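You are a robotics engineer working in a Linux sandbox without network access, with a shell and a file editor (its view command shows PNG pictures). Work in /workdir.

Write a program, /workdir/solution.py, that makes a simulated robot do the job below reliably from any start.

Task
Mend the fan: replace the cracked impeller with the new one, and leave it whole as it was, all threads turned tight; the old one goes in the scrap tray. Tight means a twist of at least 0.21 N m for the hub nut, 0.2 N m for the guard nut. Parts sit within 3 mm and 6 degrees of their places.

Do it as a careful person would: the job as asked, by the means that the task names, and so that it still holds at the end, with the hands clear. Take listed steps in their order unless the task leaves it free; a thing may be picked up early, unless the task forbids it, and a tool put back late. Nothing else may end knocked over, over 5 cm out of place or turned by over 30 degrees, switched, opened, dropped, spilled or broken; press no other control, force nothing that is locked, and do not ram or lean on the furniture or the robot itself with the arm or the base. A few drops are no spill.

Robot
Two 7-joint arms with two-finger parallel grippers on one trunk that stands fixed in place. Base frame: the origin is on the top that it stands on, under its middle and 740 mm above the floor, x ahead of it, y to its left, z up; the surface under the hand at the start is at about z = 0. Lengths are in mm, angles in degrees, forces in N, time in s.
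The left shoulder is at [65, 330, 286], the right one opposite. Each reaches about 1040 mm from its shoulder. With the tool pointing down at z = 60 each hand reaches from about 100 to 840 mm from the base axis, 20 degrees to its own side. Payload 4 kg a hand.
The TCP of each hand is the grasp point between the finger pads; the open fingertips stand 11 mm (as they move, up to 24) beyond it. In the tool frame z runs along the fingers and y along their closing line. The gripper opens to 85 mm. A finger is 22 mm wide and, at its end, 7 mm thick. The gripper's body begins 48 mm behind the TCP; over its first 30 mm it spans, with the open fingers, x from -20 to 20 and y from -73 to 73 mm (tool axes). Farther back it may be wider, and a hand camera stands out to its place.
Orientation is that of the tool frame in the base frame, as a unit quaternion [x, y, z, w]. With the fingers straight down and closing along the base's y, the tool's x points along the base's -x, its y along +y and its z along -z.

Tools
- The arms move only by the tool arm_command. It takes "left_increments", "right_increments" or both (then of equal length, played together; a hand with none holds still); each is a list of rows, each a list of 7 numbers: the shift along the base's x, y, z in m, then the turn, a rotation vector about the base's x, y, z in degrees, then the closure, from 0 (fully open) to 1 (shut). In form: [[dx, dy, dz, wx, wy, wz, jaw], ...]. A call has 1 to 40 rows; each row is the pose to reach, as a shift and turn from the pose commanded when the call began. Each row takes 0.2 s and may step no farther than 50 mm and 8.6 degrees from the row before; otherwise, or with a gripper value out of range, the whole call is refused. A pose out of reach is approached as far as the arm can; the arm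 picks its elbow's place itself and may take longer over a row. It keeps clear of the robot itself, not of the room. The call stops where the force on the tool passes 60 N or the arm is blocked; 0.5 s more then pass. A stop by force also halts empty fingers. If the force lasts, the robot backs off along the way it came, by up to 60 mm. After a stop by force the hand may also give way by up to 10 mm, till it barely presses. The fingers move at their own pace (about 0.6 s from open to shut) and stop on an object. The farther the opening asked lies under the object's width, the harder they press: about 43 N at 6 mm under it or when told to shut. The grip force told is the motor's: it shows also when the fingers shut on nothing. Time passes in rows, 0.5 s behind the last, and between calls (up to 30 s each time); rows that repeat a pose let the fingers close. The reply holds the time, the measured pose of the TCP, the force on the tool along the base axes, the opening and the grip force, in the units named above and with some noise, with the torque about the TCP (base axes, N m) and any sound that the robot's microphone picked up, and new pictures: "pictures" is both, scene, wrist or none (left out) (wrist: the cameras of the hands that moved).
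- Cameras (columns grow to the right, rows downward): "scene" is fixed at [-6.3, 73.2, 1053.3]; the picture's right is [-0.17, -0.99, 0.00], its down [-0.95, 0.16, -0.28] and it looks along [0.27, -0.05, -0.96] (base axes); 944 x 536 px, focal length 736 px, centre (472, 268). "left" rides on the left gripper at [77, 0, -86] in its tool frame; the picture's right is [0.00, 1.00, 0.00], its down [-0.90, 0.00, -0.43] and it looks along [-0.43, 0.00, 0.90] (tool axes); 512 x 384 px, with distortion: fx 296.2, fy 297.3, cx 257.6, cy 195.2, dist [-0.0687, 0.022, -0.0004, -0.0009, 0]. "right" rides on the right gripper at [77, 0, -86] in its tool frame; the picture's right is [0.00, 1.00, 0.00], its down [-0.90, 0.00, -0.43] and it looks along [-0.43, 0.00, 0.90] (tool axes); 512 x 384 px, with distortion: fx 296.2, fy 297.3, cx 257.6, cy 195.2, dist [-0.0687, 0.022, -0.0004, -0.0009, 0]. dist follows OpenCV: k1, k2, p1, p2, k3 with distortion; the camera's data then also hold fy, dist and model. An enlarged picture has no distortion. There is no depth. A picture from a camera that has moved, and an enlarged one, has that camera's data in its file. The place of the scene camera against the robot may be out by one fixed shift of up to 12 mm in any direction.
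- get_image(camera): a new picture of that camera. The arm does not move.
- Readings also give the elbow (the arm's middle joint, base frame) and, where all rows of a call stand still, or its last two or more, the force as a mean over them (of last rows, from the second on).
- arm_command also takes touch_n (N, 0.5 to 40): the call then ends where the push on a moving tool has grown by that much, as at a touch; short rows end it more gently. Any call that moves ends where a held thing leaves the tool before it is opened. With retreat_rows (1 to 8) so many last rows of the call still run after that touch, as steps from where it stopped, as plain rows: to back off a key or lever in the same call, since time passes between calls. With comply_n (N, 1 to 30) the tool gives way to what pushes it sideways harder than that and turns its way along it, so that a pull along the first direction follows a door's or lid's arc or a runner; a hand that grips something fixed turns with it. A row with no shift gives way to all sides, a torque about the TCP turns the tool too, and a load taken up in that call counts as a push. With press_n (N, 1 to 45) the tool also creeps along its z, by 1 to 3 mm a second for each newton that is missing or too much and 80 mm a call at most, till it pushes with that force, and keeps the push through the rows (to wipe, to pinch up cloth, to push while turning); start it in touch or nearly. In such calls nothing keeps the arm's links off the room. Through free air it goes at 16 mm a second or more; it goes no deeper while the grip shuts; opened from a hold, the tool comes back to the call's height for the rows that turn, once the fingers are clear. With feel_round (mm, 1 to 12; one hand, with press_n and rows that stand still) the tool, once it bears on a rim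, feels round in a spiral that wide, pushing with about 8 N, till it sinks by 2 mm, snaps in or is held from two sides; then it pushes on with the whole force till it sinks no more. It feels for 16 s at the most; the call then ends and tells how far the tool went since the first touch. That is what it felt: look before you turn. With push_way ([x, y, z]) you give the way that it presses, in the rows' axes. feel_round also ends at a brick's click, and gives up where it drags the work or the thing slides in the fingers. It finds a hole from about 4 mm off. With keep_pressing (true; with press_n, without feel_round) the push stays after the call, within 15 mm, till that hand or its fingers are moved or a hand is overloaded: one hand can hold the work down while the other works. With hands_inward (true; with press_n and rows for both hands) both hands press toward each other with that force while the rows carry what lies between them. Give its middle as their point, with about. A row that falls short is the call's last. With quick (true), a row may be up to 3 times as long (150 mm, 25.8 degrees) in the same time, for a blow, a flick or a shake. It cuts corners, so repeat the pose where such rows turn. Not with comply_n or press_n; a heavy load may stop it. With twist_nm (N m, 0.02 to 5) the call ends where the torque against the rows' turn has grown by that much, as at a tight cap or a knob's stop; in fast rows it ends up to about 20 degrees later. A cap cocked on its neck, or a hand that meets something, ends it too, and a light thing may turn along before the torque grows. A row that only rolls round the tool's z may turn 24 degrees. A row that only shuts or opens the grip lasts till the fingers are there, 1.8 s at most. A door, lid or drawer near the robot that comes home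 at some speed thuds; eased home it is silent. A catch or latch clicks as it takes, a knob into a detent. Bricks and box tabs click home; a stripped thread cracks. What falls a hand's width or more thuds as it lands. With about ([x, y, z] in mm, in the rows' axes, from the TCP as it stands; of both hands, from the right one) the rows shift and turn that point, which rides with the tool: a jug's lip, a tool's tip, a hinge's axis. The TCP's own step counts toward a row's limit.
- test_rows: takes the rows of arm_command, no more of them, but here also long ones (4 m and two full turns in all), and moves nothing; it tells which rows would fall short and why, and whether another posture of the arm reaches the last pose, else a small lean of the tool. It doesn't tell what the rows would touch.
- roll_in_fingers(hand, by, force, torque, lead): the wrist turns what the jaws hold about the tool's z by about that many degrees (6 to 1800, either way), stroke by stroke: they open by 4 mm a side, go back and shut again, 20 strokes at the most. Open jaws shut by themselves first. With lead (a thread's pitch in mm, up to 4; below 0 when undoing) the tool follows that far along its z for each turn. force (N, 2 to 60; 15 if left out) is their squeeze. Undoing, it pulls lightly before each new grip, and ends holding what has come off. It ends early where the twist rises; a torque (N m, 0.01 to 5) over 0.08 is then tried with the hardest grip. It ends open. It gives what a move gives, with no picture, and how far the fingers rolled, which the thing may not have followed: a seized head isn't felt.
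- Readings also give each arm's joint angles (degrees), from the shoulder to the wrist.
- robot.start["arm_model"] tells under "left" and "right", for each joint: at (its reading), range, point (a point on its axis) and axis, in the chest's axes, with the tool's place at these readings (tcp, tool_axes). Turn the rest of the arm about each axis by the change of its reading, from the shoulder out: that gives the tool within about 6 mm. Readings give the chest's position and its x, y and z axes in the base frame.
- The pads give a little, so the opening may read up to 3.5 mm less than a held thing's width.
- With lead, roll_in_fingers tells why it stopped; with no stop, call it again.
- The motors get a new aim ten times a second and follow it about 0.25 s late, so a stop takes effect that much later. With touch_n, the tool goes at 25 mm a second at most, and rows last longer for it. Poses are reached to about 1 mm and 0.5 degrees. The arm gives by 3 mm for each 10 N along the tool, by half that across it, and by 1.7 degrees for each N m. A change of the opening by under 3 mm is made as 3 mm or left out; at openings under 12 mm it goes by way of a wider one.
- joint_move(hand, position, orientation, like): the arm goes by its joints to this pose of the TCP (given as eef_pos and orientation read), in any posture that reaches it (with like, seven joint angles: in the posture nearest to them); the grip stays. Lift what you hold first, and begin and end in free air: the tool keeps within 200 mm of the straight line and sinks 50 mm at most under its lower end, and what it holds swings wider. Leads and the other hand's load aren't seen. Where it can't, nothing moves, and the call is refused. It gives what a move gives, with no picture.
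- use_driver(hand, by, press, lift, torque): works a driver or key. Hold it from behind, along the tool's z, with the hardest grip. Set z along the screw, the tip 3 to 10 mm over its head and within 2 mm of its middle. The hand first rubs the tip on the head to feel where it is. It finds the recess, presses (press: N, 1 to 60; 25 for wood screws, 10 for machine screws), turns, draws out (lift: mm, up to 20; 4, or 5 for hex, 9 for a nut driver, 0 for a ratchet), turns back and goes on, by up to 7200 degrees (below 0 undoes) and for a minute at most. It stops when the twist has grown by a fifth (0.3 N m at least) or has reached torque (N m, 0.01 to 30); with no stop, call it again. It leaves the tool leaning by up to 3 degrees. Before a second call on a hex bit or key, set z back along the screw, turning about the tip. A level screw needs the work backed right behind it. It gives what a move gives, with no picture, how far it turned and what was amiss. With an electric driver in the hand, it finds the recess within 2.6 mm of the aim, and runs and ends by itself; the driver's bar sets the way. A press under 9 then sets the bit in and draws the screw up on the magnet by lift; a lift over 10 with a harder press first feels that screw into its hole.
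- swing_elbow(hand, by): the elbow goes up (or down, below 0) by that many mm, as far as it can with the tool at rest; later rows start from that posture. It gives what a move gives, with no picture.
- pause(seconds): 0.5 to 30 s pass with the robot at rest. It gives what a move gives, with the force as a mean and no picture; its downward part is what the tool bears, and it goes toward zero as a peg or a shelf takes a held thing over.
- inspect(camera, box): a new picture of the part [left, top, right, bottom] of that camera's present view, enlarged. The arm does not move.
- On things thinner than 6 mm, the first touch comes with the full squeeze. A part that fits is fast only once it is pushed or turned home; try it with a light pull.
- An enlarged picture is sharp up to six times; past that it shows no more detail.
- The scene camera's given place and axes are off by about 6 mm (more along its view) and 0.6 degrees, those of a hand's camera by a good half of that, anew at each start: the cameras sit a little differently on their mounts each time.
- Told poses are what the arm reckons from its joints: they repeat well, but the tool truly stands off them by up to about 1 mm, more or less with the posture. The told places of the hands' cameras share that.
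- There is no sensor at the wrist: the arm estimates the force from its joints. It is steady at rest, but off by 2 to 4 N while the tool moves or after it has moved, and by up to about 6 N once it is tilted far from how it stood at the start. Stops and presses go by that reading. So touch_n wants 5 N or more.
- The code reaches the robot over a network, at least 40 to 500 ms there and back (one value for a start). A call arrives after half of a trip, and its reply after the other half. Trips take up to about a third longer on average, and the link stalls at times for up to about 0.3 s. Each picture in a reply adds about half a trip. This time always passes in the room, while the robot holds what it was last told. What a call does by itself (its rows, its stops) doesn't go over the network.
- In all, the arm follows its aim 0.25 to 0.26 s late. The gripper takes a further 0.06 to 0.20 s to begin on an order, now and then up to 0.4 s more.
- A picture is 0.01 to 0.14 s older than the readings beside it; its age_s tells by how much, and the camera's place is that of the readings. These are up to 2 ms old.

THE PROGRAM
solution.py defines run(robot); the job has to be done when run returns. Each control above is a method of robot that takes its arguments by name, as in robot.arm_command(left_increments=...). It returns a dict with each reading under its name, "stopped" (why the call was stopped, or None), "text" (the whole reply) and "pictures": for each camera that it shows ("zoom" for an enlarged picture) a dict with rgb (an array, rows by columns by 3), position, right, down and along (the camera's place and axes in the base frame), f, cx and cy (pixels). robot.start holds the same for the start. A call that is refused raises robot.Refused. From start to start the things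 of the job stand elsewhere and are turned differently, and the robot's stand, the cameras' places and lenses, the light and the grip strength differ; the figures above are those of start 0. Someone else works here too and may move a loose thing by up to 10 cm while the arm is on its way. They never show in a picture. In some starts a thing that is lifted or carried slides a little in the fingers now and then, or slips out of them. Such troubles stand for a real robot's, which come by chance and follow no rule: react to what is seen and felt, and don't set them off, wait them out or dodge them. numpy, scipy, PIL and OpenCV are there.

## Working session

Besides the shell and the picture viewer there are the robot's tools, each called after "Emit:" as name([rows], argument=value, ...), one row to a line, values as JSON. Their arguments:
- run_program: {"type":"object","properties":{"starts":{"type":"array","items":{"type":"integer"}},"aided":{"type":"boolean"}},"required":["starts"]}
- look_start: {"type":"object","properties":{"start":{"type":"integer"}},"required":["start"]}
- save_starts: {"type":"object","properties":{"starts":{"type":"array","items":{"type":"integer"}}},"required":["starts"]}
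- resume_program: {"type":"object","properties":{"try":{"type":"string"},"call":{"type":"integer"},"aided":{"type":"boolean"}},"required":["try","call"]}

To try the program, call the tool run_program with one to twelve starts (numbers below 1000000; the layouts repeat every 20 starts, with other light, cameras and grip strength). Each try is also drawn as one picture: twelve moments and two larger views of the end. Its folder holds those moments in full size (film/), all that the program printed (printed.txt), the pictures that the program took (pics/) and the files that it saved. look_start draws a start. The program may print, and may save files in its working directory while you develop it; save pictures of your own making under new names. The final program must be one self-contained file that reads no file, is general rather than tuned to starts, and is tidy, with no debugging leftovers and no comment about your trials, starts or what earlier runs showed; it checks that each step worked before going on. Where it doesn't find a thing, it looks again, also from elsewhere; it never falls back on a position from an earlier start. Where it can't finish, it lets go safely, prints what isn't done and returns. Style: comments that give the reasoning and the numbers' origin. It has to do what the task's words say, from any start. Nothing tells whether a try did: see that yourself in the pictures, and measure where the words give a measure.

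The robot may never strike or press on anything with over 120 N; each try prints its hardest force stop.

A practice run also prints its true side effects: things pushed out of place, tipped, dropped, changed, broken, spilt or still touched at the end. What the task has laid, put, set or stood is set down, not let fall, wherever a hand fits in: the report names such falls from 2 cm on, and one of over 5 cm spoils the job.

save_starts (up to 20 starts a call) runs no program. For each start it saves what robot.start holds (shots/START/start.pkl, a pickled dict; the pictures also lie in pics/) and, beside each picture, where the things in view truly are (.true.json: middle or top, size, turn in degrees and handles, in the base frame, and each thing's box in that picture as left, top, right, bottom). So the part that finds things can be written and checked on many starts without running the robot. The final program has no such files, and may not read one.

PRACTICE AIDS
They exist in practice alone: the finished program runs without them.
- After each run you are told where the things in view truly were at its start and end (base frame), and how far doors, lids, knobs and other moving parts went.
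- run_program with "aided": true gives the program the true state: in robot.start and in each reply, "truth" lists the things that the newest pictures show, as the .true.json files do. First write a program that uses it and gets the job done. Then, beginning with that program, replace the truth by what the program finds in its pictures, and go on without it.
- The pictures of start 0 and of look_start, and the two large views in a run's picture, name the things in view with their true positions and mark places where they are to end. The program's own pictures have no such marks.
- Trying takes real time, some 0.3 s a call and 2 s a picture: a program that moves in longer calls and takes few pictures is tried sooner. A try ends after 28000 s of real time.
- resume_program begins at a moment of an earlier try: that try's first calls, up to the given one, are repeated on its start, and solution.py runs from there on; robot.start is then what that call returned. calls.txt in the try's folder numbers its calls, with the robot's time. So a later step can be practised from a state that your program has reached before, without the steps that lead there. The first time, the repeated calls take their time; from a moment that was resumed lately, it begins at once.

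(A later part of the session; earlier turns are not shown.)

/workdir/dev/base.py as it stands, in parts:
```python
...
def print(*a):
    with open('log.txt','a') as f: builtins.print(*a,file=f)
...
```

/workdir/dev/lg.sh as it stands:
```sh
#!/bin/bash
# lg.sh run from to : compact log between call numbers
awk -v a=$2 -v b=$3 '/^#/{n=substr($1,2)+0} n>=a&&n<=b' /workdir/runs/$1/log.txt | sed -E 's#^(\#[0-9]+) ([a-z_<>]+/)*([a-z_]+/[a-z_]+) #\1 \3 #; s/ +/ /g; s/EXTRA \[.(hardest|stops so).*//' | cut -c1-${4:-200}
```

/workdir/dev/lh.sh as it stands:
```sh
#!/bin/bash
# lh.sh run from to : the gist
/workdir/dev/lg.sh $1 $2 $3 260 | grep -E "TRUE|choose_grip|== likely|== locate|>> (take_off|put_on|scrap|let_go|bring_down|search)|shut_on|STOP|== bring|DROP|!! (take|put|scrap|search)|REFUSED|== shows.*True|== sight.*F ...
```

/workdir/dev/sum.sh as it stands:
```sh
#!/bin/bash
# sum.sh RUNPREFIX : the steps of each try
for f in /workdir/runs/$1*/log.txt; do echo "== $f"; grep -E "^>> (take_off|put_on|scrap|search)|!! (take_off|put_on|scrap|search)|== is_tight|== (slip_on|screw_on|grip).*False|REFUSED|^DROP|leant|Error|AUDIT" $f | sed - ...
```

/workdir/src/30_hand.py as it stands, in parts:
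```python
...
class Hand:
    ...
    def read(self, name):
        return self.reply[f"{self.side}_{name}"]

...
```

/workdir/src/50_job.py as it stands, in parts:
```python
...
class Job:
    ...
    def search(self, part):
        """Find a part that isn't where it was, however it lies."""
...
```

Emit:
run_program(starts=[21,24,26,27,28,29,30,31,33,38,39,40], aided=true)

```text
start 21: the program ran to its end; ended at 1840 s after 1022 calls; force stops 0; side effects: none; picture: runs/017_start21/film.png
truly, at the start (base frame, mm): new impeller middle [261.0, -351.0, 14.0], turned -45.0 degrees; clamp collar middle [325.0, -20.0, 67.0], turned -90.0 degrees; fan guard middle [325.0, -20.0, 111.0], turned -90.0 degrees; hub nut middle [325.0, -20.0, 79.0], turned -90.0 degrees; guard nut middle [325.0, 80.0, 113.0], turned -90.0 degrees; guard nut middle [325.0, -120.0, 113.0], turned -90.0 degrees; cracked impeller middle [325.0, -22.0, 48.0], turned -90.0 degrees; freezer fan leaflet middle [573.0, 2.0, 133.0], turned -85.0 degrees; scrap tray middle [260.0, 261.0, 14.0], turned -96.0 degrees; round punch middle [414.0, 433.0, 21.0], turned -90.0 degrees; square punch middle [476.0, 433.0, 21.0], turned -90.0 degrees; round mould middle [330.0, 418.0, 10.0], turned -78.0 degrees
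truly, at the end (base frame, mm): new impeller middle [326.0, -22.0, 48.0], turned -90.0 degrees; clamp collar middle [326.0, -20.0, 67.0], turned -87.0 degrees; fan guard middle [325.0, -20.0, 111.0], turned -90.0 degrees; hub nut middle [325.0, -20.0, 80.0], turned -144.0 degrees; guard nut middle [325.0, 80.0, 113.0], turned -121.0 degrees; guard nut middle [325.0, -120.0, 113.0], turned 94.0 degrees; cracked impeller middle [261.0, 259.0, 18.0], turned -143.0 degrees; fan scrap top [260.0, 261.0, 4.0], turned -96.0 degrees; freezer fan leaflet middle [573.0, 2.0, 133.0], turned -85.0 degrees; scrap tray middle [260.0, 261.0, 14.0], turned -96.0 degrees; thumb nut middle [245.0, 668.0, 8.0], turned -90.0 degrees; square mould middle [250.0, 573.0, 10.0], turned -84.0 degrees; round mould middle [330.0, 418.0, 10.0], turned -78.0 degrees

start 24: the program ran to its end; ended at 1163 s after 538 calls; force stops 0; side effects: none; picture: runs/017_start24/film.png
truly, at the start (base frame, mm): new impeller middle [194.0, -154.0, 14.0], turned -158.0 degrees; clamp collar middle [325.0, 80.0, 67.0], turned -90.0 degrees; fan guard middle [325.0, 80.0, 111.0], turned -90.0 degrees; hub nut middle [325.0, 80.0, 79.0], turned -90.0 degrees; guard nut middle [325.0, 180.0, 113.0], turned -90.0 degrees; guard nut middle [325.0, -20.0, 113.0], turned -90.0 degrees; cracked impeller middle [325.0, 78.0, 48.0], turned -90.0 degrees; fan scrap top [345.0, 325.0, 4.0], turned -98.0 degrees; freezer fan leaflet middle [590.0, -41.0, 133.0], turned -81.0 degrees; scrap tray middle [345.0, 325.0, 14.0], turned -98.0 degrees; round punch middle [414.0, 533.0, 21.0], turned -90.0 degrees; square punch middle [476.0, 533.0, 21.0], turned -90.0 degrees; round mould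 middle [330.0, 518.0, 10.0], turned -78.0 degrees; square punch middle [414.0, 595.0, 21.0], turned -90.0 degrees; round punch middle [476.0, 595.0, 21.0], turned -90.0 degrees
truly, at the end (base frame, mm): new impeller middle [326.0, 82.0, 49.0], turned 55.0 degrees; clamp collar middle [347.0, 18.0, 55.0], turned -135.0 degrees; fan guard middle [524.0, -400.0, 11.0], turned -103.0 degrees; hub nut middle [385.0, -319.0, 8.0], turned 159.0 degrees; guard nut middle [384.0, -219.0, 8.0], turned -155.0 degrees; guard nut middle [344.0, -140.0, 8.0], turned -162.0 degrees; cracked impeller middle [346.0, 323.0, 18.0], turned -77.0 degrees; fan scrap top [345.0, 325.0, 4.0], turned -98.0 degrees; freezer fan leaflet middle [590.0, -41.0, 133.0], turned -81.0 degrees; scrap tray middle [345.0, 325.0, 14.0], turned -98.0 degrees
The fan isn't mended: there is no room on the bench for the new impeller.
The guard nut is off the fan.
The guard nut is off the fan.
The guard is off the fan.
The hub nut is off the fan.
The collar is not to be reached under the impeller.
The cracked impeller is in the scrap tray.
The new impeller is in its place in the fan.

start 26: the program ran to its end; ended at 1989 s after 1116 calls; force stops 0; side effects: none; picture: runs/017_start26/film.png
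truly, at the start (base frame, mm): new impeller middle [199.0, -261.0, 14.0], turned -86.0 degrees; clamp collar middle [325.0, -20.0, 67.0], turned -90.0 degrees; fan guard middle [325.0, -20.0, 111.0], turned -90.0 degrees; hub nut middle [325.0, -20.0, 79.0], turned -90.0 degrees; guard nut middle [325.0, 80.0, 113.0], turned -90.0 degrees; guard nut middle [325.0, -120.0, 113.0], turned -90.0 degrees; cracked impeller middle [325.0, -22.0, 48.0], turned -90.0 degrees; fan scrap top [263.0, 273.0, 4.0], turned -90.0 degrees; freezer fan leaflet middle [579.0, 32.0, 133.0], turned -90.0 degrees; scrap tray middle [263.0, 273.0, 14.0], turned -90.0 degrees; round punch middle [414.0, 433.0, 21.0], turned -90.0 degrees; square punch middle [476.0, 433.0, 21.0], turned -90.0 degrees; round mould middle [330.0, 418.0, 10.0], turned -78.0 degrees; square mould middle [250.0, 417.0, 10.0], turned -78.0 degrees; square punch middle [414.0, 495.0, 21.0], turned -90.0 degrees; round punch middle [476.0, 495.0, 21.0], turned -90.0 degrees
truly, at the end (base frame, mm): new impeller middle [325.0, -22.0, 48.0], turned -91.0 degrees; clamp collar middle [325.0, -19.0, 67.0], turned -86.0 degrees; fan guard middle [325.0, -20.0, 111.0], turned -90.0 degrees; hub nut middle [325.0, -20.0, 80.0], turned -144.0 degrees; guard nut middle [325.0, 80.0, 113.0], turned -20.0 degrees; guard nut middle [325.0, -120.0, 113.0], turned -139.0 degrees; cracked impeller middle [262.0, 274.0, 18.0], turned -107.0 degrees; fan scrap top [263.0, 273.0, 4.0], turned -90.0 degrees; freezer fan leaflet middle [582.0, 33.0, 133.0], turned -89.0 degrees; scrap tray middle [263.0, 273.0, 14.0], turned -90.0 degrees; thumb nut middle [245.0, 668.0, 8.0], turned -90.0 degrees; square mould middle [250.0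, 573.0, 10.0], turned -84.0 degrees; round mould middle [330.0, 418.0, 10.0], turned -78.0 degrees

start 27: the program ran to its end; ended at 2003 s after 970 calls; force stops 0; side effects: none; picture: runs/017_start27/film.png
truly, at the start (base frame, mm): new impeller middle [279.0, -301.0, 14.0], turned 28.0 degrees; clamp collar middle [275.0, 30.0, 67.0], turned -90.0 degrees; fan guard middle [275.0, 30.0, 111.0], turned -90.0 degrees; hub nut middle [275.0, 30.0, 79.0], turned -90.0 degrees; guard nut middle [275.0, 130.0, 113.0], turned -90.0 degrees; guard nut middle [275.0, -70.0, 113.0], turned -90.0 degrees; cracked impeller middle [275.0, 28.0, 48.0], turned -90.0 degrees; fan scrap top [246.0, 303.0, 4.0], turned -99.0 degrees; freezer fan leaflet middle [533.0, 41.0, 133.0], turned -86.0 degrees; scrap tray middle [246.0, 303.0, 14.0], turned -99.0 degrees
truly, at the end (base frame, mm): new impeller middle [277.0, 32.0, 48.0], turned 54.0 degrees; clamp collar middle [275.0, 31.0, 67.0], turned -84.0 degrees; fan guard middle [275.0, 30.0, 111.0], turned -90.0 degrees; hub nut middle [275.0, 30.0, 80.0], turned -147.0 degrees; guard nut middle [275.0, 130.0, 113.0], turned 19.0 degrees; guard nut middle [275.0, -70.0, 113.0], turned 46.0 degrees; cracked impeller middle [246.0, 303.0, 18.0], turned -76.0 degrees; fan scrap top [246.0, 303.0, 4.0], turned -99.0 degrees; scrap tray middle [246.0, 303.0, 14.0], turned -99.0 degrees; freezer fan leaflet middle [533.0, 41.0, 133.0], turned -86.0 degrees; square mould middle [200.0, 623.0, 10.0], turned -84.0 degrees; round mould middle [200.0, 545.0, 10.0], turned -99.0 degrees; round mould middle [280.0, 623.0, 10.0], turned -84.0 degrees; round mould middle [280.0, 468.0, 10.0], turned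 -78.0 degrees

start 28: the program ran to its end; ended at 7053 s after 3204 calls; force stops 0; side effects: none; picture: runs/017_start28/film.png
truly, at the start (base frame, mm): new impeller middle [209.0, -372.0, 14.0], turned -96.0 degrees; clamp collar middle [325.0, -70.0, 67.0], turned -90.0 degrees; fan guard middle [325.0, -70.0, 111.0], turned -90.0 degrees; hub nut middle [325.0, -70.0, 79.0], turned -90.0 degrees; guard nut middle [325.0, 30.0, 113.0], turned -90.0 degrees; guard nut middle [325.0, -170.0, 113.0], turned -90.0 degrees; cracked impeller middle [325.0, -72.0, 48.0], turned -90.0 degrees; fan scrap top [279.0, 194.0, 4.0], turned -83.0 degrees; freezer fan leaflet middle [582.0, 2.0, 133.0], turned -97.0 degrees; scrap tray middle [279.0, 194.0, 14.0], turned -83.0 degrees
truly, at the end (base frame, mm): new impeller middle [209.0, -372.0, 14.0], turned -96.0 degrees; clamp collar middle [396.0, -626.0, 5.0], turned -117.0 degrees; fan guard middle [565.0, -450.0, 11.0], turned -111.0 degrees; hub nut middle [255.0, -44.0, 8.0], turned -28.0 degrees; guard nut middle [364.0, -450.0, 8.0], turned 174.0 degrees; guard nut middle [365.0, -290.0, 8.0], turned -174.0 degrees; cracked impeller middle [281.0, 195.0, 18.0], turned -66.0 degrees; fan scrap top [279.0, 194.0, 4.0], turned -83.0 degrees; freezer fan leaflet middle [582.0, 2.0, 133.0], turned -97.0 degrees; thumb nut middle [245.0, 618.0, 8.0], turned -90.0 degrees
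The fan isn't mended: the hub nut can't be gripped.
The guard nut is off the fan.
The guard nut is off the fan.
The guard is off the fan.
The hub nut is lying where it fell.
The collar is off the fan.
The cracked impeller is in the scrap tray.
The new impeller is off the fan.

start 29: the program ran to its end; ended at 1581 s after 828 calls; force stops 0; side effects: none; picture: runs/017_start29/film.png
truly, at the start (base frame, mm): new impeller middle [159.0, -589.0, 14.0], turned -45.0 degrees; clamp collar middle [325.0, -320.0, 67.0], turned -90.0 degrees; fan guard middle [325.0, -320.0, 111.0], turned -90.0 degrees; hub nut middle [325.0, -320.0, 79.0], turned -90.0 degrees; guard nut middle [325.0, -220.0, 113.0], turned -90.0 degrees; guard nut middle [325.0, -420.0, 113.0], turned -90.0 degrees; cracked impeller middle [325.0, -322.0, 48.0], turned -90.0 degrees; fan scrap top [443.0, -45.0, 4.0], turned -94.0 degrees; scrap tray middle [443.0, -45.0, 14.0], turned -94.0 degrees; square punch middle [476.0, 133.0, 21.0], turned -90.0 degrees; round punch middle [414.0, 133.0, 21.0], turned -90.0 degrees; round punch middle [476.0, 195.0, 21.0], turned -90.0 degrees; square punch middle [414.0, 195.0, 21.0], turned -90.0 degrees; round mould middle [330.0, 118.0, 10.0], turned -78.0 degrees; freezer fan leaflet middle [585.0, -424.0, 133.0], turned -90.0 degrees; square punch middle [476.0, 257.0, 21.0], turned -90.0 degrees
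truly, at the end (base frame, mm): new impeller middle [327.0, -318.0, 48.0], turned 54.0 degrees; fan guard middle [325.0, -320.0, 111.0], turned -90.0 degrees; hub nut middle [325.0, -320.0, 80.0], turned 177.0 degrees; guard nut middle [325.0, -220.0, 113.0], turned -177.0 degrees; guard nut middle [325.0, -420.0, 113.0], turned -170.0 degrees; cracked impeller middle [443.0, -46.0, 18.0], turned -55.0 degrees; fan scrap top [443.0, -45.0, 4.0], turned -94.0 degrees; scrap tray middle [443.0, -45.0, 14.0], turned -94.0 degrees; freezer fan leaflet middle [585.0, -424.0, 133.0], turned -90.0 degrees; round mould middle [330.0, 118.0, 10.0], turned -78.0 degrees

start 30: the program ran to its end; ended at 3619 s after 2169 calls; force stops 0; side effects: press round punch tipped; press round punch was pushed out of place; press round punch was pushed out of place; fan worn was dropped, not set down; picture: runs/017_start30/film.png
truly, at the start (base frame, mm): new impeller middle [282.0, -257.0, 14.0], turned 119.0 degrees; clamp collar middle [325.0, -20.0, 67.0], turned -90.0 degrees; fan guard middle [325.0, -20.0, 111.0], turned -90.0 degrees; hub nut middle [325.0, -20.0, 79.0], turned -90.0 degrees; guard nut middle [325.0, 80.0, 113.0], turned -90.0 degrees; guard nut middle [325.0, -120.0, 113.0], turned -90.0 degrees; cracked impeller middle [325.0, -22.0, 48.0], turned -90.0 degrees; fan scrap top [296.0, 241.0, 4.0], turned -86.0 degrees; freezer fan leaflet middle [613.0, -99.0, 133.0], turned -87.0 degrees; scrap tray middle [296.0, 241.0, 14.0], turned -86.0 degrees; round punch middle [414.0, 433.0, 21.0], turned -90.0 degrees; square punch middle [476.0, 433.0, 21.0], turned -90.0 degrees
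truly, at the end (base frame, mm): new impeller middle [282.0, -257.0, 14.0], turned 119.0 degrees; clamp collar middle [305.0, -521.0, 5.0], turned -177.0 degrees; fan guard middle [663.0, -548.0, 11.0], turned -48.0 degrees; hub nut middle [345.0, -440.0, 8.0], turned 143.0 degrees; guard nut middle [445.0, 200.0, 8.0], turned -152.0 degrees; guard nut middle [361.0, -171.0, 8.0], turned -4.0 degrees; cracked impeller middle [285.0, 93.0, 74.0], turned -141.0 degrees; fan scrap top [296.0, 243.0, 4.0], turned -86.0 degrees
The fan isn't mended: the cracked impeller can't be gripped.
The guard nut is off the fan.
The guard nut is off the fan.
The guard is off the fan.
The hub nut is off the fan.
The collar is off the fan.
The cracked impeller is lying where it fell.
The new impeller is off the fan.

start 31: the program ran to its end; ended at 1892 s after 1050 calls; force stops 0; side effects: none; picture: runs/017_start31/film.png
truly, at the start (base frame, mm): new impeller middle [290.0, -351.0, 14.0], turned 91.0 degrees; clamp collar middle [275.0, -70.0, 67.0], turned -90.0 degrees; fan guard middle [275.0, -70.0, 111.0], turned -90.0 degrees; hub nut middle [275.0, -70.0, 79.0], turned -90.0 degrees; guard nut middle [275.0, 30.0, 113.0], turned -90.0 degrees; guard nut middle [275.0, -170.0, 113.0], turned -90.0 degrees; cracked impeller middle [275.0, -72.0, 48.0], turned -90.0 degrees; fan scrap top [336.0, 218.0, 4.0], turned -93.0 degrees; freezer fan leaflet middle [573.0, -69.0, 133.0], turned -90.0 degrees; scrap tray middle [336.0, 218.0, 14.0], turned -93.0 degrees; round punch middle [364.0, 383.0, 21.0], turned -90.0 degrees; square punch middle [426.0, 383.0, 21.0], turned -90.0 degrees
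truly, at the end (base frame, mm): new impeller middle [274.0, -68.0, 48.0], turned 124.0 degrees; clamp collar middle [276.0, -70.0, 67.0], turned -89.0 degrees; fan guard middle [275.0, -71.0, 111.0], turned -90.0 degrees; hub nut middle [275.0, -70.0, 80.0], turned -146.0 degrees; guard nut middle [275.0, 30.0, 113.0], turned 48.0 degrees; guard nut middle [275.0, -170.0, 113.0], turned -165.0 degrees; cracked impeller middle [334.0, 215.0, 18.0], turned -97.0 degrees; fan scrap top [336.0, 218.0, 4.0], turned -93.0 degrees; scrap tray middle [336.0, 218.0, 14.0], turned -93.0 degrees; freezer fan leaflet middle [573.0, -69.0, 133.0], turned -90.0 degrees; thumb nut middle [195.0, 618.0, 8.0], turned -90.0 degrees; square mould middle [199.0, 523.0, 10.0], turned -84.0 degrees; round mould middle [280.0, 368.0, 10.0], turned -78.0 degrees

start 33: the program ran to its end; ended at 1612 s after 898 calls; force stops 0; side effects: none; picture: runs/017_start33/film.png
truly, at the start (base frame, mm): new impeller middle [67.0, -749.0, 14.0], turned 30.0 degrees; clamp collar middle [275.0, -570.0, 67.0], turned -90.0 degrees; fan guard middle [275.0, -570.0, 111.0], turned -90.0 degrees; hub nut middle [275.0, -570.0, 79.0], turned -90.0 degrees; guard nut middle [275.0, -470.0, 113.0], turned -90.0 degrees; guard nut middle [275.0, -670.0, 113.0], turned -90.0 degrees; cracked impeller middle [275.0, -572.0, 48.0], turned -90.0 degrees; fan scrap top [294.0, -315.0, 4.0], turned -83.0 degrees; round punch middle [426.0, -55.0, 21.0], turned -90.0 degrees; square punch middle [426.0, 7.0, 21.0], turned -90.0 degrees; square punch middle [426.0, -117.0, 21.0], turned -90.0 degrees; square punch middle [364.0, -55.0, 21.0], turned -90.0 degrees; round punch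 middle [364.0, 7.0, 21.0], turned -90.0 degrees; round punch middle [364.0, -117.0, 21.0], turned -90.0 degrees; ravioli press leaflet middle [579.0, 250.0, 133.0], turned -90.0 degrees; square mould middle [280.0, -55.0, 10.0], turned -99.0 degrees
truly, at the end (base frame, mm): new impeller middle [277.0, -570.0, 48.0], turned -20.0 degrees; clamp collar middle [275.0, -570.0, 67.0], turned -91.0 degrees; fan guard middle [275.0, -571.0, 111.0], turned -90.0 degrees; hub nut middle [275.0, -570.0, 80.0], turned -149.0 degrees; guard nut middle [275.0, -470.0, 113.0], turned -12.0 degrees; guard nut middle [275.0, -670.0, 113.0], turned -161.0 degrees; cracked impeller middle [301.0, -313.0, 18.0], turned -50.0 degrees; fan scrap top [295.0, -315.0, 4.0], turned -83.0 degrees; scrap tray middle [295.0, -315.0, 14.0], turned -83.0 degrees; freezer fan leaflet middle [542.0, -664.0, 133.0], turned -99.0 degrees; round mould middle [280.0, -132.0, 10.0], turned -78.0 degrees

start 38: the program ran to its end; ended at 1692 s after 901 calls; force stops 0; side effects: none; picture: runs/017_start38/film.png
truly, at the start (base frame, mm): new impeller middle [327.0, -230.0, 14.0], turned 126.0 degrees; clamp collar middle [325.0, 30.0, 67.0], turned -90.0 degrees; fan guard middle [325.0, 30.0, 111.0], turned -90.0 degrees; hub nut middle [325.0, 30.0, 79.0], turned -90.0 degrees; guard nut middle [325.0, 130.0, 113.0], turned -90.0 degrees; guard nut middle [325.0, -70.0, 113.0], turned -90.0 degrees; cracked impeller middle [325.0, 28.0, 48.0], turned -90.0 degrees; freezer fan leaflet middle [591.0, -37.0, 133.0], turned -80.0 degrees; square punch middle [476.0, 483.0, 21.0], turned -90.0 degrees; round punch middle [414.0, 483.0, 21.0], turned -90.0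 degrees; round punch middle [476.0, 545.0, 21.0], turned -90.0 degrees; square punch middle [414.0, 545.0, 21.0], turned -90.0 degrees; round mould middle [330.0, 468.0, 10.0], turned -78.0 degrees; square punch middle [476.0, 607.0, 21.0], turned -90.0 degrees; round punch middle [414.0, 607.0, 21.0], turned -90.0 degrees; square mould middle [330.0, 545.0, 10.0], turned -99.0 degrees
truly, at the end (base frame, mm): new impeller middle [324.0, 32.0, 48.0], turned 127.0 degrees; fan guard middle [325.0, 30.0, 111.0], turned -90.0 degrees; hub nut middle [325.0, 30.0, 80.0], turned -45.0 degrees; guard nut middle [325.0, 130.0, 113.0], turned 178.0 degrees; guard nut middle [325.0, -70.0, 113.0], turned -147.0 degrees; cracked impeller middle [240.0, 316.0, 18.0], turned -109.0 degrees; scrap tray middle [243.0, 320.0, 14.0], turned -94.0 degrees; freezer fan leaflet middle [591.0, -37.0, 133.0], turned -80.0 degrees; square mould middle [249.0, 623.0, 10.0], turned -84.0 degrees; thumb nut middle [245.0, 718.0, 8.0], turned -90.0 degrees; round mould middle [249.0, 545.0, 10.0], turned -99.0 degrees; round mould middle [330.0, 468.0, 10.0], turned -78.0 degrees

start 39: the program ran to its end; ended at 401 s after 209 calls; force stops 0; side effects: none; picture: runs/017_start39/film.png
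truly, at the start (base frame, mm): new impeller middle [369.0, -281.0, 14.0], turned 170.0 degrees; clamp collar middle [325.0, -20.0, 67.0], turned -90.0 degrees; fan guard middle [325.0, -20.0, 111.0], turned -90.0 degrees; hub nut middle [325.0, -20.0, 79.0], turned -90.0 degrees; guard nut middle [325.0, 80.0, 113.0], turned -90.0 degrees; guard nut middle [325.0, -120.0, 113.0], turned -90.0 degrees; cracked impeller middle [325.0, -22.0, 48.0], turned -90.0 degrees; fan scrap top [243.0, 247.0, 4.0], turned -93.0 degrees; scrap tray middle [243.0, 247.0, 14.0], turned -93.0 degrees; freezer fan leaflet middle [622.0, -57.0, 133.0], turned -89.0 degrees; round punch middle [414.0, 433.0, 21.0], turned -90.0 degrees; square punch middle [476.0, 433.0, 21.0], turned -90.0 degrees; round mould middle [330.0, 418.0, 10.0], turned -78.0 degrees; square mould middle [250.0, 418.0, 10.0], turned -78.0 degrees; square punch middle [414.0, 495.0, 21.0], turned -90.0 degrees; round punch middle [476.0, 495.0, 21.0], turned -90.0 degrees
truly, at the end (base frame, mm): new impeller middle [369.0, -281.0, 15.0], turned 170.0 degrees; clamp collar middle [325.0, -20.0, 67.0], turned -90.0 degrees; fan guard middle [358.0, -392.0, 22.0], turned -120.0 degrees; hub nut middle [325.0, -20.0, 79.0], turned -90.0 degrees; guard nut middle [406.0, 199.0, 8.0], turned -145.0 degrees; guard nut middle [465.0, -401.0, 8.0], turned 156.0 degrees; cracked impeller middle [325.0, -22.0, 48.0], turned -90.0 degrees; fan scrap top [243.0, 247.0, 4.0], turned -93.0 degrees; thumb nut middle [245.0, 668.0, 8.0], turned -90.0 degrees; square mould middle [249.0, 573.0, 10.0], turned -84.0 degrees
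The fan isn't mended: there is no room on the bench for the guard.
The guard nut is off the fan.
The guard nut is off the fan.
The guard is lying where it fell.
The hub nut is in its place in the fan.
The collar is in its place in the fan.
The cracked impeller is in its place in the fan.
The new impeller is off the fan.

start 40: the program ran to its end; ended at 1791 s after 983 calls; force stops 0; side effects: none; picture: runs/017_start40/film.png
truly, at the start (base frame, mm): new impeller middle [210.0, -241.0, 14.0], turned 176.0 degrees; clamp collar middle [325.0, 80.0, 67.0], turned -90.0 degrees; fan guard middle [325.0, 80.0, 111.0], turned -90.0 degrees; hub nut middle [325.0, 80.0, 79.0], turned -90.0 degrees; guard nut middle [325.0, 180.0, 113.0], turned -90.0 degrees; guard nut middle [325.0, -20.0, 113.0], turned -90.0 degrees; cracked impeller middle [325.0, 78.0, 48.0], turned -90.0 degrees; fan scrap top [275.0, 341.0, 4.0], turned -101.0 degrees; square punch middle [476.0, 533.0, 21.0], turned -90.0 degrees; round punch middle [414.0, 533.0, 21.0], turned -90.0 degrees; round punch middle [476.0, 595.0, 21.0], turned -90.0 degrees; square punch middle [414.0, 595.0, 21.0], turned -90.0 degrees; round mould middle [330.0, 518.0, 10.0], turned -78.0 degrees; square mould middle [330.0, 595.0, 10.0], turned -99.0 degrees; square punch middle [476.0, 657.0, 21.0], turned -90.0 degrees; round punch middle [414.0, 657.0, 21.0], turned -90.0 degrees
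truly, at the end (base frame, mm): new impeller middle [323.0, 80.0, 48.0], turned -161.0 degrees; fan guard middle [325.0, 80.0, 111.0], turned -90.0 degrees; hub nut middle [325.0, 80.0, 80.0], turned 91.0 degrees; guard nut middle [325.0, 180.0, 113.0], turned 176.0 degrees; cracked impeller middle [275.0, 338.0, 18.0], turned -73.0 degrees; fan scrap top [275.0, 341.0, 4.0], turned -101.0 degrees; scrap tray middle [275.0, 341.0, 14.0], turned -101.0 degrees; freezer fan leaflet middle [583.0, 31.0, 133.0], turned -90.0 degrees; round mould middle [249.0, 595.0, 10.0], turned -99.0 degrees; square mould middle [249.0, 673.0, 10.0], turned -84.0 degrees; round mould middle [330.0, 518.0, 10.0], turned -78.0 degrees
```

```bash
cd /workdir; wc -l src/* | tail -1; for s in 24 39; do dev/sum.sh 017_start$s | cut -c1-900; done; grep -c . /dev/null; grep -HE "AUDIT" runs/017*/log.txt | awk '{printf "%s:%s>%s g%s | ", substr($1,15,2),$4,$5,$NF}'; echo; grep -HE "leant|blocked|REFUSED|Error" runs/017*/log.txt | sed -E 's#runs/017_start##; s#/log.txt:# #; s/ F\[.*(STOP|EXTRA)/ /; s#([a-z_]+/)*([a-z_]+/[a-z_]+/[a-z_]+)#\2#' | cut -c1-170 | head -20
```

```text
 1612 total
== /workdir/runs/017_start24/log.txt
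-guard nut|-guard nut|-guard|DROP 2 14|!Mishap a part has left the fingers|>> search [guard<ASTRAY [330 11 138]>]|>> take_off [guard<FOUND [326 55 109]>]|-hub nut|-collar|>> scrap []|+new impeller|DROP 8 14|!Mishap a part has left the fingers|>> search [new impeller<ASTRAY [294 -45 158][-0.13 -0.07 0.99]>]|>> take_off [new impeller<FOUND [216 -91 11][-0.09 -0.19 0.98]>]|+new impeller|+collar|DROP 14 16|!Mishap a part has left the fingers|>> search [collar<ASTRAY [332 60 141]>]|-new impeller|!Stuck there is no room on the bench for the new impeller|
== /workdir/runs/017_start39/log.txt
-guard nut|-guard nut|-guard|DROP 12 14|!Mishap a part has left the fingers|>> search [guard<ASTRAY [ 334 -431 138]>]|>> take_off [guard<FOUND [ 359 -394 14 ]>]|!Stuck there is no room on the bench for the guard|
0
21:-145.0>-146.0 g44.5 | 21:95.0>94.0 g44.7 | 21:-120.0>-121.0 g44.7 | 26:999>999 g44.6 | 26:-133.0>-139.0 g44.8 | 26:-20.0>-20.0 g44.3 | 27:999>999 g45.2 | 27:46.0>46.0 g44.4 | 27:19.0>18.0 g45.2 | 29:178.0>178.0 g45.0 | 29:-167.0>-169.0 g44.9 | 29:-177.0>-177.0 g44.7 | 31:-146.0>-147.0 g50.0 | 31:-163.0>-166.0 g49.7 | 31:48.0>48.0 g49.8 | 33:-150.0>-150.0 g38.0 | 33:-161.0>-163.0 g37.8 | 33:-11.0>-12.0 g37.8 | 38:-46.0>-47.0 g43.9 | 38:-146.0>-148.0 g43.8 | 38:178.0>178.0 g43.9 | 40:92.0>91.0 g36.4 | 40:107.0>105.0 g37.0 | 40:177.0>176.0 g36.9 | 
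30 REFUSED joint_move it found no way there; nothing moved
31 #342 travel/glide t702.9 p[576.9 -469.0 113.1] e[2.62 54.61 -171.68]  ['the right upper arm leant on something, up to 172 N', 'hardest press of base, trunk or arm so f
31   !! travel Mishap the arm is blocked
31   !! bring_down Mishap the arm is blocked
31   !! lay_aside Mishap the arm is blocked
31   !! take_off Mishap the arm is blocked
31   !! pick_up Mishap the arm is blocked
31 #343 travel/glide t708.4 p[577.9 -468.5 114.3] e[-0.44 0.26 -173.46]  ['the right upper arm leant on something, up to 63 N', 'hardest press of base, trunk or arm so fa
31 #345 travel/glide t712.4 p[576.6 -410.4 80.9] e[0.87 57.82 -166.8]  ['the right upper arm leant on something, up to 128 N', 'hardest press of base, trunk or arm so far
31   !! travel Mishap the arm is blocked
31   !! bring_down Mishap the arm is blocked
31   !! lay_aside Mishap the arm is blocked
31 #346 let_be/lower/move t713.9 p[579.2 -414.9 78.0] e[3.04 58.34 -165.14]  ['the right upper arm leant on something, up to 83 N', 'hardest press of base, trunk or arm s
31 #347 let_be/let_go/set_opening t714.9 p[580.1 -414.5 79.9] e[3.41 58.57 -164.78]  ['the right upper arm leant on something, up to 31 N', 'hardest press of base, trunk 
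31 #348 let_go/move t716.1 p[580.3 -414.8 134.8] e[0.2 57.86 -167.29]  ['the right upper arm leant on something, up to 10 N', 'hardest press of base, trunk or arm so far:
```

```bash
cd /workdir; dev/lh.sh 017_start39 165 209 | cut -c1-110; echo; dev/lh.sh 017_start24 440 538 | grep -v likely | tail -24 | cut -c1-110
```

```text
>> take_off ]
 == grip [[324 -19 131], -180.49, 0.00, 40, 0]
 TRUE guard nut (406.0, 199.0, 8.0) -145 0
#176 shut_on/set_opening t343 p[324 -19 131] e[0 0 179] w40 g41 
>> bring_down [, [ 324 -499 0 ], -212]
DROP 12 14
 !! take_off Mishap a part has left the fingers
>> let_go [, State.ASTRAY]
>> search ]
 TRUE new impeller (369.0, -282.0, 15.0) 170 3
 TRUE fan guard (357.0, -395.0, 22.0) -119 7
 == likely_places [ 334 -431 0 ]] -> [v185, [[ 358 -392 12 ]]]
 == locate v185, [ 358 -392 12 ]] -> [0.84, [ 359 -394 14], [ 0 -0 1 ]]
>> take_off ]
 == grip [[ 359 -394 45], -202.04, 0.00, 40, 0]
#203 shut_on/set_opening t393 p[357 -392 45] e[0 -0 157] w40 g41 
 !! take_off Stuck there is no room on the bench for the guard
#204 lower/move t394 p[357 -392 45] e[0 -0 157] w40 g41 STOP the force on the tool changed by as much as was a
>> let_go [, State.ASTRAY]

 TRUE new impeller (326.0, 82.0, 49.0) 55 2
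 TRUE clamp collar (348.0, 18.0, 55.0) -134 2
 == locate v440, [349 16 12 ]] -> [0, [348 19 49], [ 0 -0 1 ]]
 == locate v440, [414 35 108 ]] -> [0, [428 35 46], [0 0 0]]
 == locate v440, [385 180 108 ]] -> [0, [394 192 48], [0 0 0]]
 == locate v481, [352 14 12 ]] -> [0, [348 20 48], [-0 -0 1 ]]
 == locate v481, [413 39 108 ]] -> [0, [434 37 57], [-1 -0 -0]]
 == locate v481, [418 10 108 ]] -> [0, [437 -2 38], [-0 0 0]]
>> take_off ]
 == grip [[324 81 74], -122.73, 0.00, 37.50, 0]
#532 shut_on/set_opening t1153 p[325 80 75] e[0 0 -122] w38 g38 
 !! take_off Stuck there is no room on the bench for the new impeller
#533 lower/move t1155 p[324 80 75] e[0 0 -122] w38 g38 STOP the force on the tool changed by as much as was as
>> let_go [, State.ASTRAY]
```

```bash
cd /workdir; dev/lg.sh 017_start31 337 345 200 | grep -vE "!!|route" | sed -E 's/ F\[.*g[0-9.]+ / /; s/STOP.*//'; dev/lh.sh 017_start30 0 2200 | grep -E "DROP|TRUE cracked|== grip|shut_on|locate.*\[0\.[789]|locate.*\[1\." | tail -42 | cut -c1-100
```

```text
#337 travel/move t691.2 p[573.9 -477.1 75.1] e[0.17 -29.96 54.68] q[-43 47 -16 93 -26 42 -73] 
#338 travel/glide t692.9 p[574.1 -478.0 76.3] e[-0.25 0.26 54.41] q[-11 44 7 86 -6 50 -104] 
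#339 travel/glide t697.1 p[574.5 -472.3 75.5] e[0.34 -0.02 -174.73] q[-30 47 -27 85 25 53 1] 
#340 travel/move t698.2 p[574.8 -471.9 105.9] e[-0.01 -0.11 -174.84] q[-31 45 -28 83 23 57 2] 
#341 travel/swing t700.3 p[574.3 -471.2 106.4] e[-0.12 -0.22 -174.84] q[-15 41 0 84 0 54 20] 
#342 travel/glide t702.9 p[576.9 -469.0 113.1] e[2.62 54.61 -171.68] q[-64 52 -46 131 6 -34 45] 
>> lay_aside []
>> bring_down [, [ 595.48 -409.67 0. ], -168.47]
>> travel [, [ 574.47 -413.96 58.75], -168.47, 60.00]
#343 travel/glide t708.4 p[577.9 -468.5 114.3] e[-0.44 0.26 -173.46] q[-17 41 -3 83 1 55 20] EXTRA ['the right upper arm leant on something, up to 63 N', 'hardest
#344 travel/glide t709.4 p[574.6 -413.3 76.8] e[0.03 0.34 -168.41] q[-11 42 -3 89 3 47 18] 
#345 travel/glide t712.4 p[576.6 -410.4 80.9] e[0.87 57.82 -166.8] q[-56 59 -39 134 17 -45 40] 
>> let_be []
 == grip [[559 199 42 ], -183.60, 12.50, 37.50, 12]
 == locate v1346, [563 199 62 ]] -> [0.80, [563 199 9], [ 0 -0 1 ]]
 == grip [[561 198 51], -143.56, 7.50, 37.50, 7]
#1396 shut_on/set_opening t2416 p[561 198 44] e[0 7 -143] w37 g45 
 == grip [[ 205 -559 40], -157.64, 0.00, 37.50, 0]
 == locate v1419, [ 314 -519 62 ]] -> [0.78, [ 322 -501 40], [-0 -0 0]]
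 == grip [[ 314 -521 78], -293.19, 0.00, 37.50, 40]
#1467 shut_on/set_opening t2541 p[314 -520 70] e[-0 -0 66] w0 g36 
 == locate v1472, [ 317 -519 62 ]] -> [0.76, [ 322 -502 39], [-0 -0 0]]
 == locate v1472, [ 526 -476 12 ]] -> [0.80, [ 523 -476 -0], [ 0 -0 1 ]]
 == grip [[ 524 -477 40], -197.63, 0.00, 37.50, 0]
#1522 shut_on/set_opening t2624 p[523 -477 32] e[0 0 162] w40 g44 
 == locate v1531, [ 657 -550 12 ]] -> [0.77, [ 652 -554 16], [0 0 0]]
 == grip [[ 655 -548 58], -110.74, 0.00, 37.50, 14]
#1578 shut_on/set_opening t2711 p[654 -548 51] e[-0 -0 -111] w0 g36 
 == locate v1583, [ 659 -551 12 ]] -> [0.77, [ 660 -545 13], [-0 -0 0]]
 == grip [[ 656 -548 55], -319.71, 0.00, 37.50, 13]
#1632 shut_on/set_opening t2792 p[656 -547 48] e[-0 -0 40] w0 g35 
 == locate v1637, [ 659 -551 12 ]] -> [0.76, [ 657 -546 11], [-0 -0 0]]
 == locate v1709, [ 660 -550 12 ]] -> [0.73, [ 655 -549 2], [0 0 1 ]]
 == locate v1709, [ 318 -518 62 ]] -> [0.73, [ 321 -500 42], [-0 -0 0]]
 == locate v1750, [ 659 -551 12 ]] -> [0.78, [ 660 -547 11], [-0 -0 0]]
 == grip [[ 656 -548 53], -219.94, 0.00, 37.50, -6]
#1797 shut_on/set_opening t3045 p[655 -547 45] e[0 0 140] w0 g36 
 == locate v1802, [ 663 -546 12 ]] -> [0.78, [ 655 -545 17], [0 0 0]]
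 == grip [[ 658 -543 59 ], -339.89, 0.00, 37.50, -7]
#1850 shut_on/set_opening t3127 p[657 -543 51] e[0 -0 19] w0 g36 
 == locate v1855, [ 663 -546 12 ]] -> [0.77, [ 664 -544 16], [-0 0 0]]
 == grip [[ 654 -541 57], -199.56, 0.00, 37.50, -11]
#1902 shut_on/set_opening t3209 p[654 -542 49] e[0 0 160] w0 g35 
 == locate v1907, [ 662 -547 12 ]] -> [0.77, [ 664 -537 20], [-0 -0 0]]
 == grip [[ 658 -542 62], -298.97, 0.00, 37.50, 18]
#1956 shut_on/set_opening t3291 p[659 -542 54] e[-0 0 60] w0 g36 
 == locate v1961, [ 662 -546 12 ]] -> [0.77, [ 655 -549 17 ], [0 0 0]]
 == grip [[ 659 -538 58], -280.22, 0.00, 37.50, -13]
#2009 shut_on/set_opening t3372 p[659 -538 49] e[-0 0 79] w0 g35 
 == locate v2014, [ 662 -546 12 ]] -> [0.77, [ 661 -538 16], [-0 -0 0]]
 == grip [[ 658 -549 57], -89.12, 0.00, 37.50, -12]
#2061 shut_on/set_opening t3452 p[658 -549 49] e[-0 -0 -89] w0 g34 
 == locate v2066, [ 662 -545 12 ]] -> [0.76, [ 656 -545 10], [0 0 0]]
 == locate v2128, [ 664 -544 12 ]] -> [0.77, [ 657 -541 15], [ 0 -0 1 ]]
 == locate v2128, [ 321 -518 62 ]] -> [0.75, [ 322 -501 42], [-0 -0 0]]
```

```bash
cd /workdir; dev/lh.sh 017_start28 0 3300 | grep -E "DROP|TRUE hub|== grip|shut_on.*w[0-9] |shut_on.*w[13]|STOP|locate.*\[0\.[6789]|locate.*\[1\." | awk '/DROP/{n++} n>=2' | cut -c1-80 | head -50; cat > dev/elbow.py <<'E'
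import re,glob,sys,numpy as np
for f in sorted(glob.glob(f'/workdir/runs/{sys.argv[1]}*/log.txt')):
    L=open(f).read(); m=re.search(r'== measure_studs .*-> \[\[(.*?)\], \[(.*?)\]\]',L)
    if not m: continue
    yf=np.mean([float(m[i].split()[1]) for i in (1,2)]); R=[]
    for m in re.finditer(r'#(\d+) (\S+) t.* q\[(.*?)\]',L):
        if 'park' in m[2]: continue
        q=np.radians(np.array(m[3].split(),float)); R.append((round(-335+421*np.sin(q[1])*np.sin(q[0])-yf+640),m[1],'/'.join(m[2].split('/')[-2:]),m[3].split()[2]))
    R.sort()
    if R[0][0]<int(sys.argv[2]): print(f.split('/')[-2],round(yf),*R[0],'n<150:',sum(r[0]<150 for r in R))
E
python3 dev/elbow.py 017 200
```

```text
DROP 8 20
 TRUE hub nut (255.0, -44.0, 8.0) -28 0
 == grip [[324 -70 87], -135.52, 0.00, 27.50, 0]
DROP 14 14
 == locate v596, [ 398 -501 12 ]] -> [1.01, [ 399 -500 -0], [0 0 1 ]]
 == grip [[ 399 -500 25], -206.75, 0.00, 27.50, 0]
 == grip [[ 404 -503 27], -206.75, -30.00, 27.50, 60]
#630 lower/move t1411 p[404 -502 24] e[0 -29 153] w41 g0 STOP the force on the t
#635 travel/move t1417 p[404 -503 80] e[-0 -29 153] w0 g39 STOP the held thing l
 == locate v641, [ 397 -501 12 ]] -> [1.01, [ 397 -501 -0], [-0 0 1 ]]
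 == grip [[ 403 -504 27], -206.98, -30.00, 27.50, 60]
#669 lower/move t1494 p[403 -504 24] e[0 -29 152] w42 g0 STOP the force on the t
#679 lower/move t1514 p[384 -604 21] e[0 59 17] w28 g50 STOP the force on the to
 == locate v769, [ 363 -607 12 ]] -> [0.80, [ 368 -605 13], [-0 -0 0 ]]
 == grip [[ 363 -606 30], -341.74, 0.00, 27.50, 59]
#815 lower/move t1799 p[364 -606 22] e[-0 0 18] w42 g0 STOP the force on the too
#824 lower/move t1814 p[398 -625 21] e[0 59 17] w26 g51 STOP the force on the to
 == grip [[324 -70 74], -135.52, 0.00, 37.50, 0]
#842 shut_on/set_opening t1847 p[324 -69 75] e[-0 0 -135] w36 g51 
#846 lower/move t1856 p[279 197 45] e[-0 0 -112] w36 g50 STOP the force on the t
 == locate v857, [256 -45 12 ]] -> [0.69, [258 -45 12], [-0 0 0]]
 == locate v1062, [253 -42 12 ]] -> [0.66, [259 -45 14], [-0 0 0]]
 == grip [[266 -48 27], -24.98, 30.00, 27.50, 28]
#1107 lower/move t2414 p[267 -47 117] e[0 30 -24] w41 g0 STOP the force on the t
#1113 lower/move t2420 p[266 -48 117] e[-0 30 -24] w41 g0 STOP the force on the 
 == locate v1119, [255 -42 12 ]] -> [0.67, [259 -45 15], [-0 0 0]]
 == locate v1201, [262 -32 108 ]] -> [0.60, [253 -33 101], [ 0 -0 -0]]
 == locate v1242, [272 168 12 ]] -> [0.60, [280 159 22], [-0 0 0 ]]
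 == locate v1283, [258 -43 12 ]] -> [0.65, [258 -46 10], [-0 0 0]]
 == locate v1324, [301 118 12 ]] -> [0.66, [305 109 9], [-0 0 0]]
 == grip [[266 -47 30], -205.05, -27.50, 27.50, -25]
#1369 lower/move t3003 p[266 -47 118] e[-0 -27 155] w42 g0 STOP the force on the
#1376 lower/move t3010 p[266 -48 118] e[-0 -27 155] w42 g0 STOP the force on the
 == locate v1382, [253 -43 12 ]] -> [0.65, [259 -45 15], [-0 0 0]]
 == locate v1505, [272 168 12 ]] -> [0.62, [266 165 22], [ 0 -0 -0 ]]
 == locate v1546, [257 -43 12 ]] -> [0.67, [254 -43 -0], [-0 -0 1 ]]
 == locate v1587, [300 116 12 ]] -> [0.66, [299 123 11], [ 0 -0 -0]]
 == grip [[271 -51 28], -24.15, 30.00, 27.50, 30]
#1632 lower/move t3577 p[272 -51 114] e[-0 30 -24] w41 g0 STOP the force on the 
#1639 lower/move t3584 p[271 -53 114] e[-0 30 -24] w41 g0 STOP the force on the 
 == locate v1645, [253 -44 12 ]] -> [0.64, [254 -43 -0], [-0 0 1 ]]
 == locate v1645, [274 168 12 ]] -> [0.61, [266 165 22], [ 0 -0 -0 ]]
 == locate v1727, [262 -31 108 ]] -> [0.62, [254 -30 91], [ 0 -0 -0]]
 == locate v1768, [260 -51 12 ]] -> [0.60, [258 -46 0], [-0 0 0]]
 == locate v1768, [289 131 62 ]] -> [0.61, [280 161 14], [-0 0 0]]
 == locate v1809, [256 -43 12 ]] -> [0.70, [246 -38 12], [ 0 -0 -0]]
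 == locate v1850, [300 117 12 ]] -> [0.65, [303 108 9], [-0 0 0]]
 == grip [[265 -48 27], -205.05, -27.50, 27.50, -25]
#1895 lower/move t4173 p[266 -48 118] e[-0 -27 155] w41 g0 STOP the force on the
#1902 lower/move t4180 p[266 -48 118] e[-0 -27 155] w41 g0 STOP the force on the
017_start24 81 146 338 look_down/swing 20 n<150: 1
017_start26 -20 76 865 look_down/move -81 n<150: 9
017_start27 30 193 804 travel/glide -4 n<150: 0
017_start28 -70 199 3 look_down/move 66 n<150: 0
017_start30 -20 130 1576 lower/move -28 n<150: 11
017_start31 -70 76 342 travel/glide -46 n<150: 10
017_start40 80 107 507 lower/move -13 n<150: 9
```

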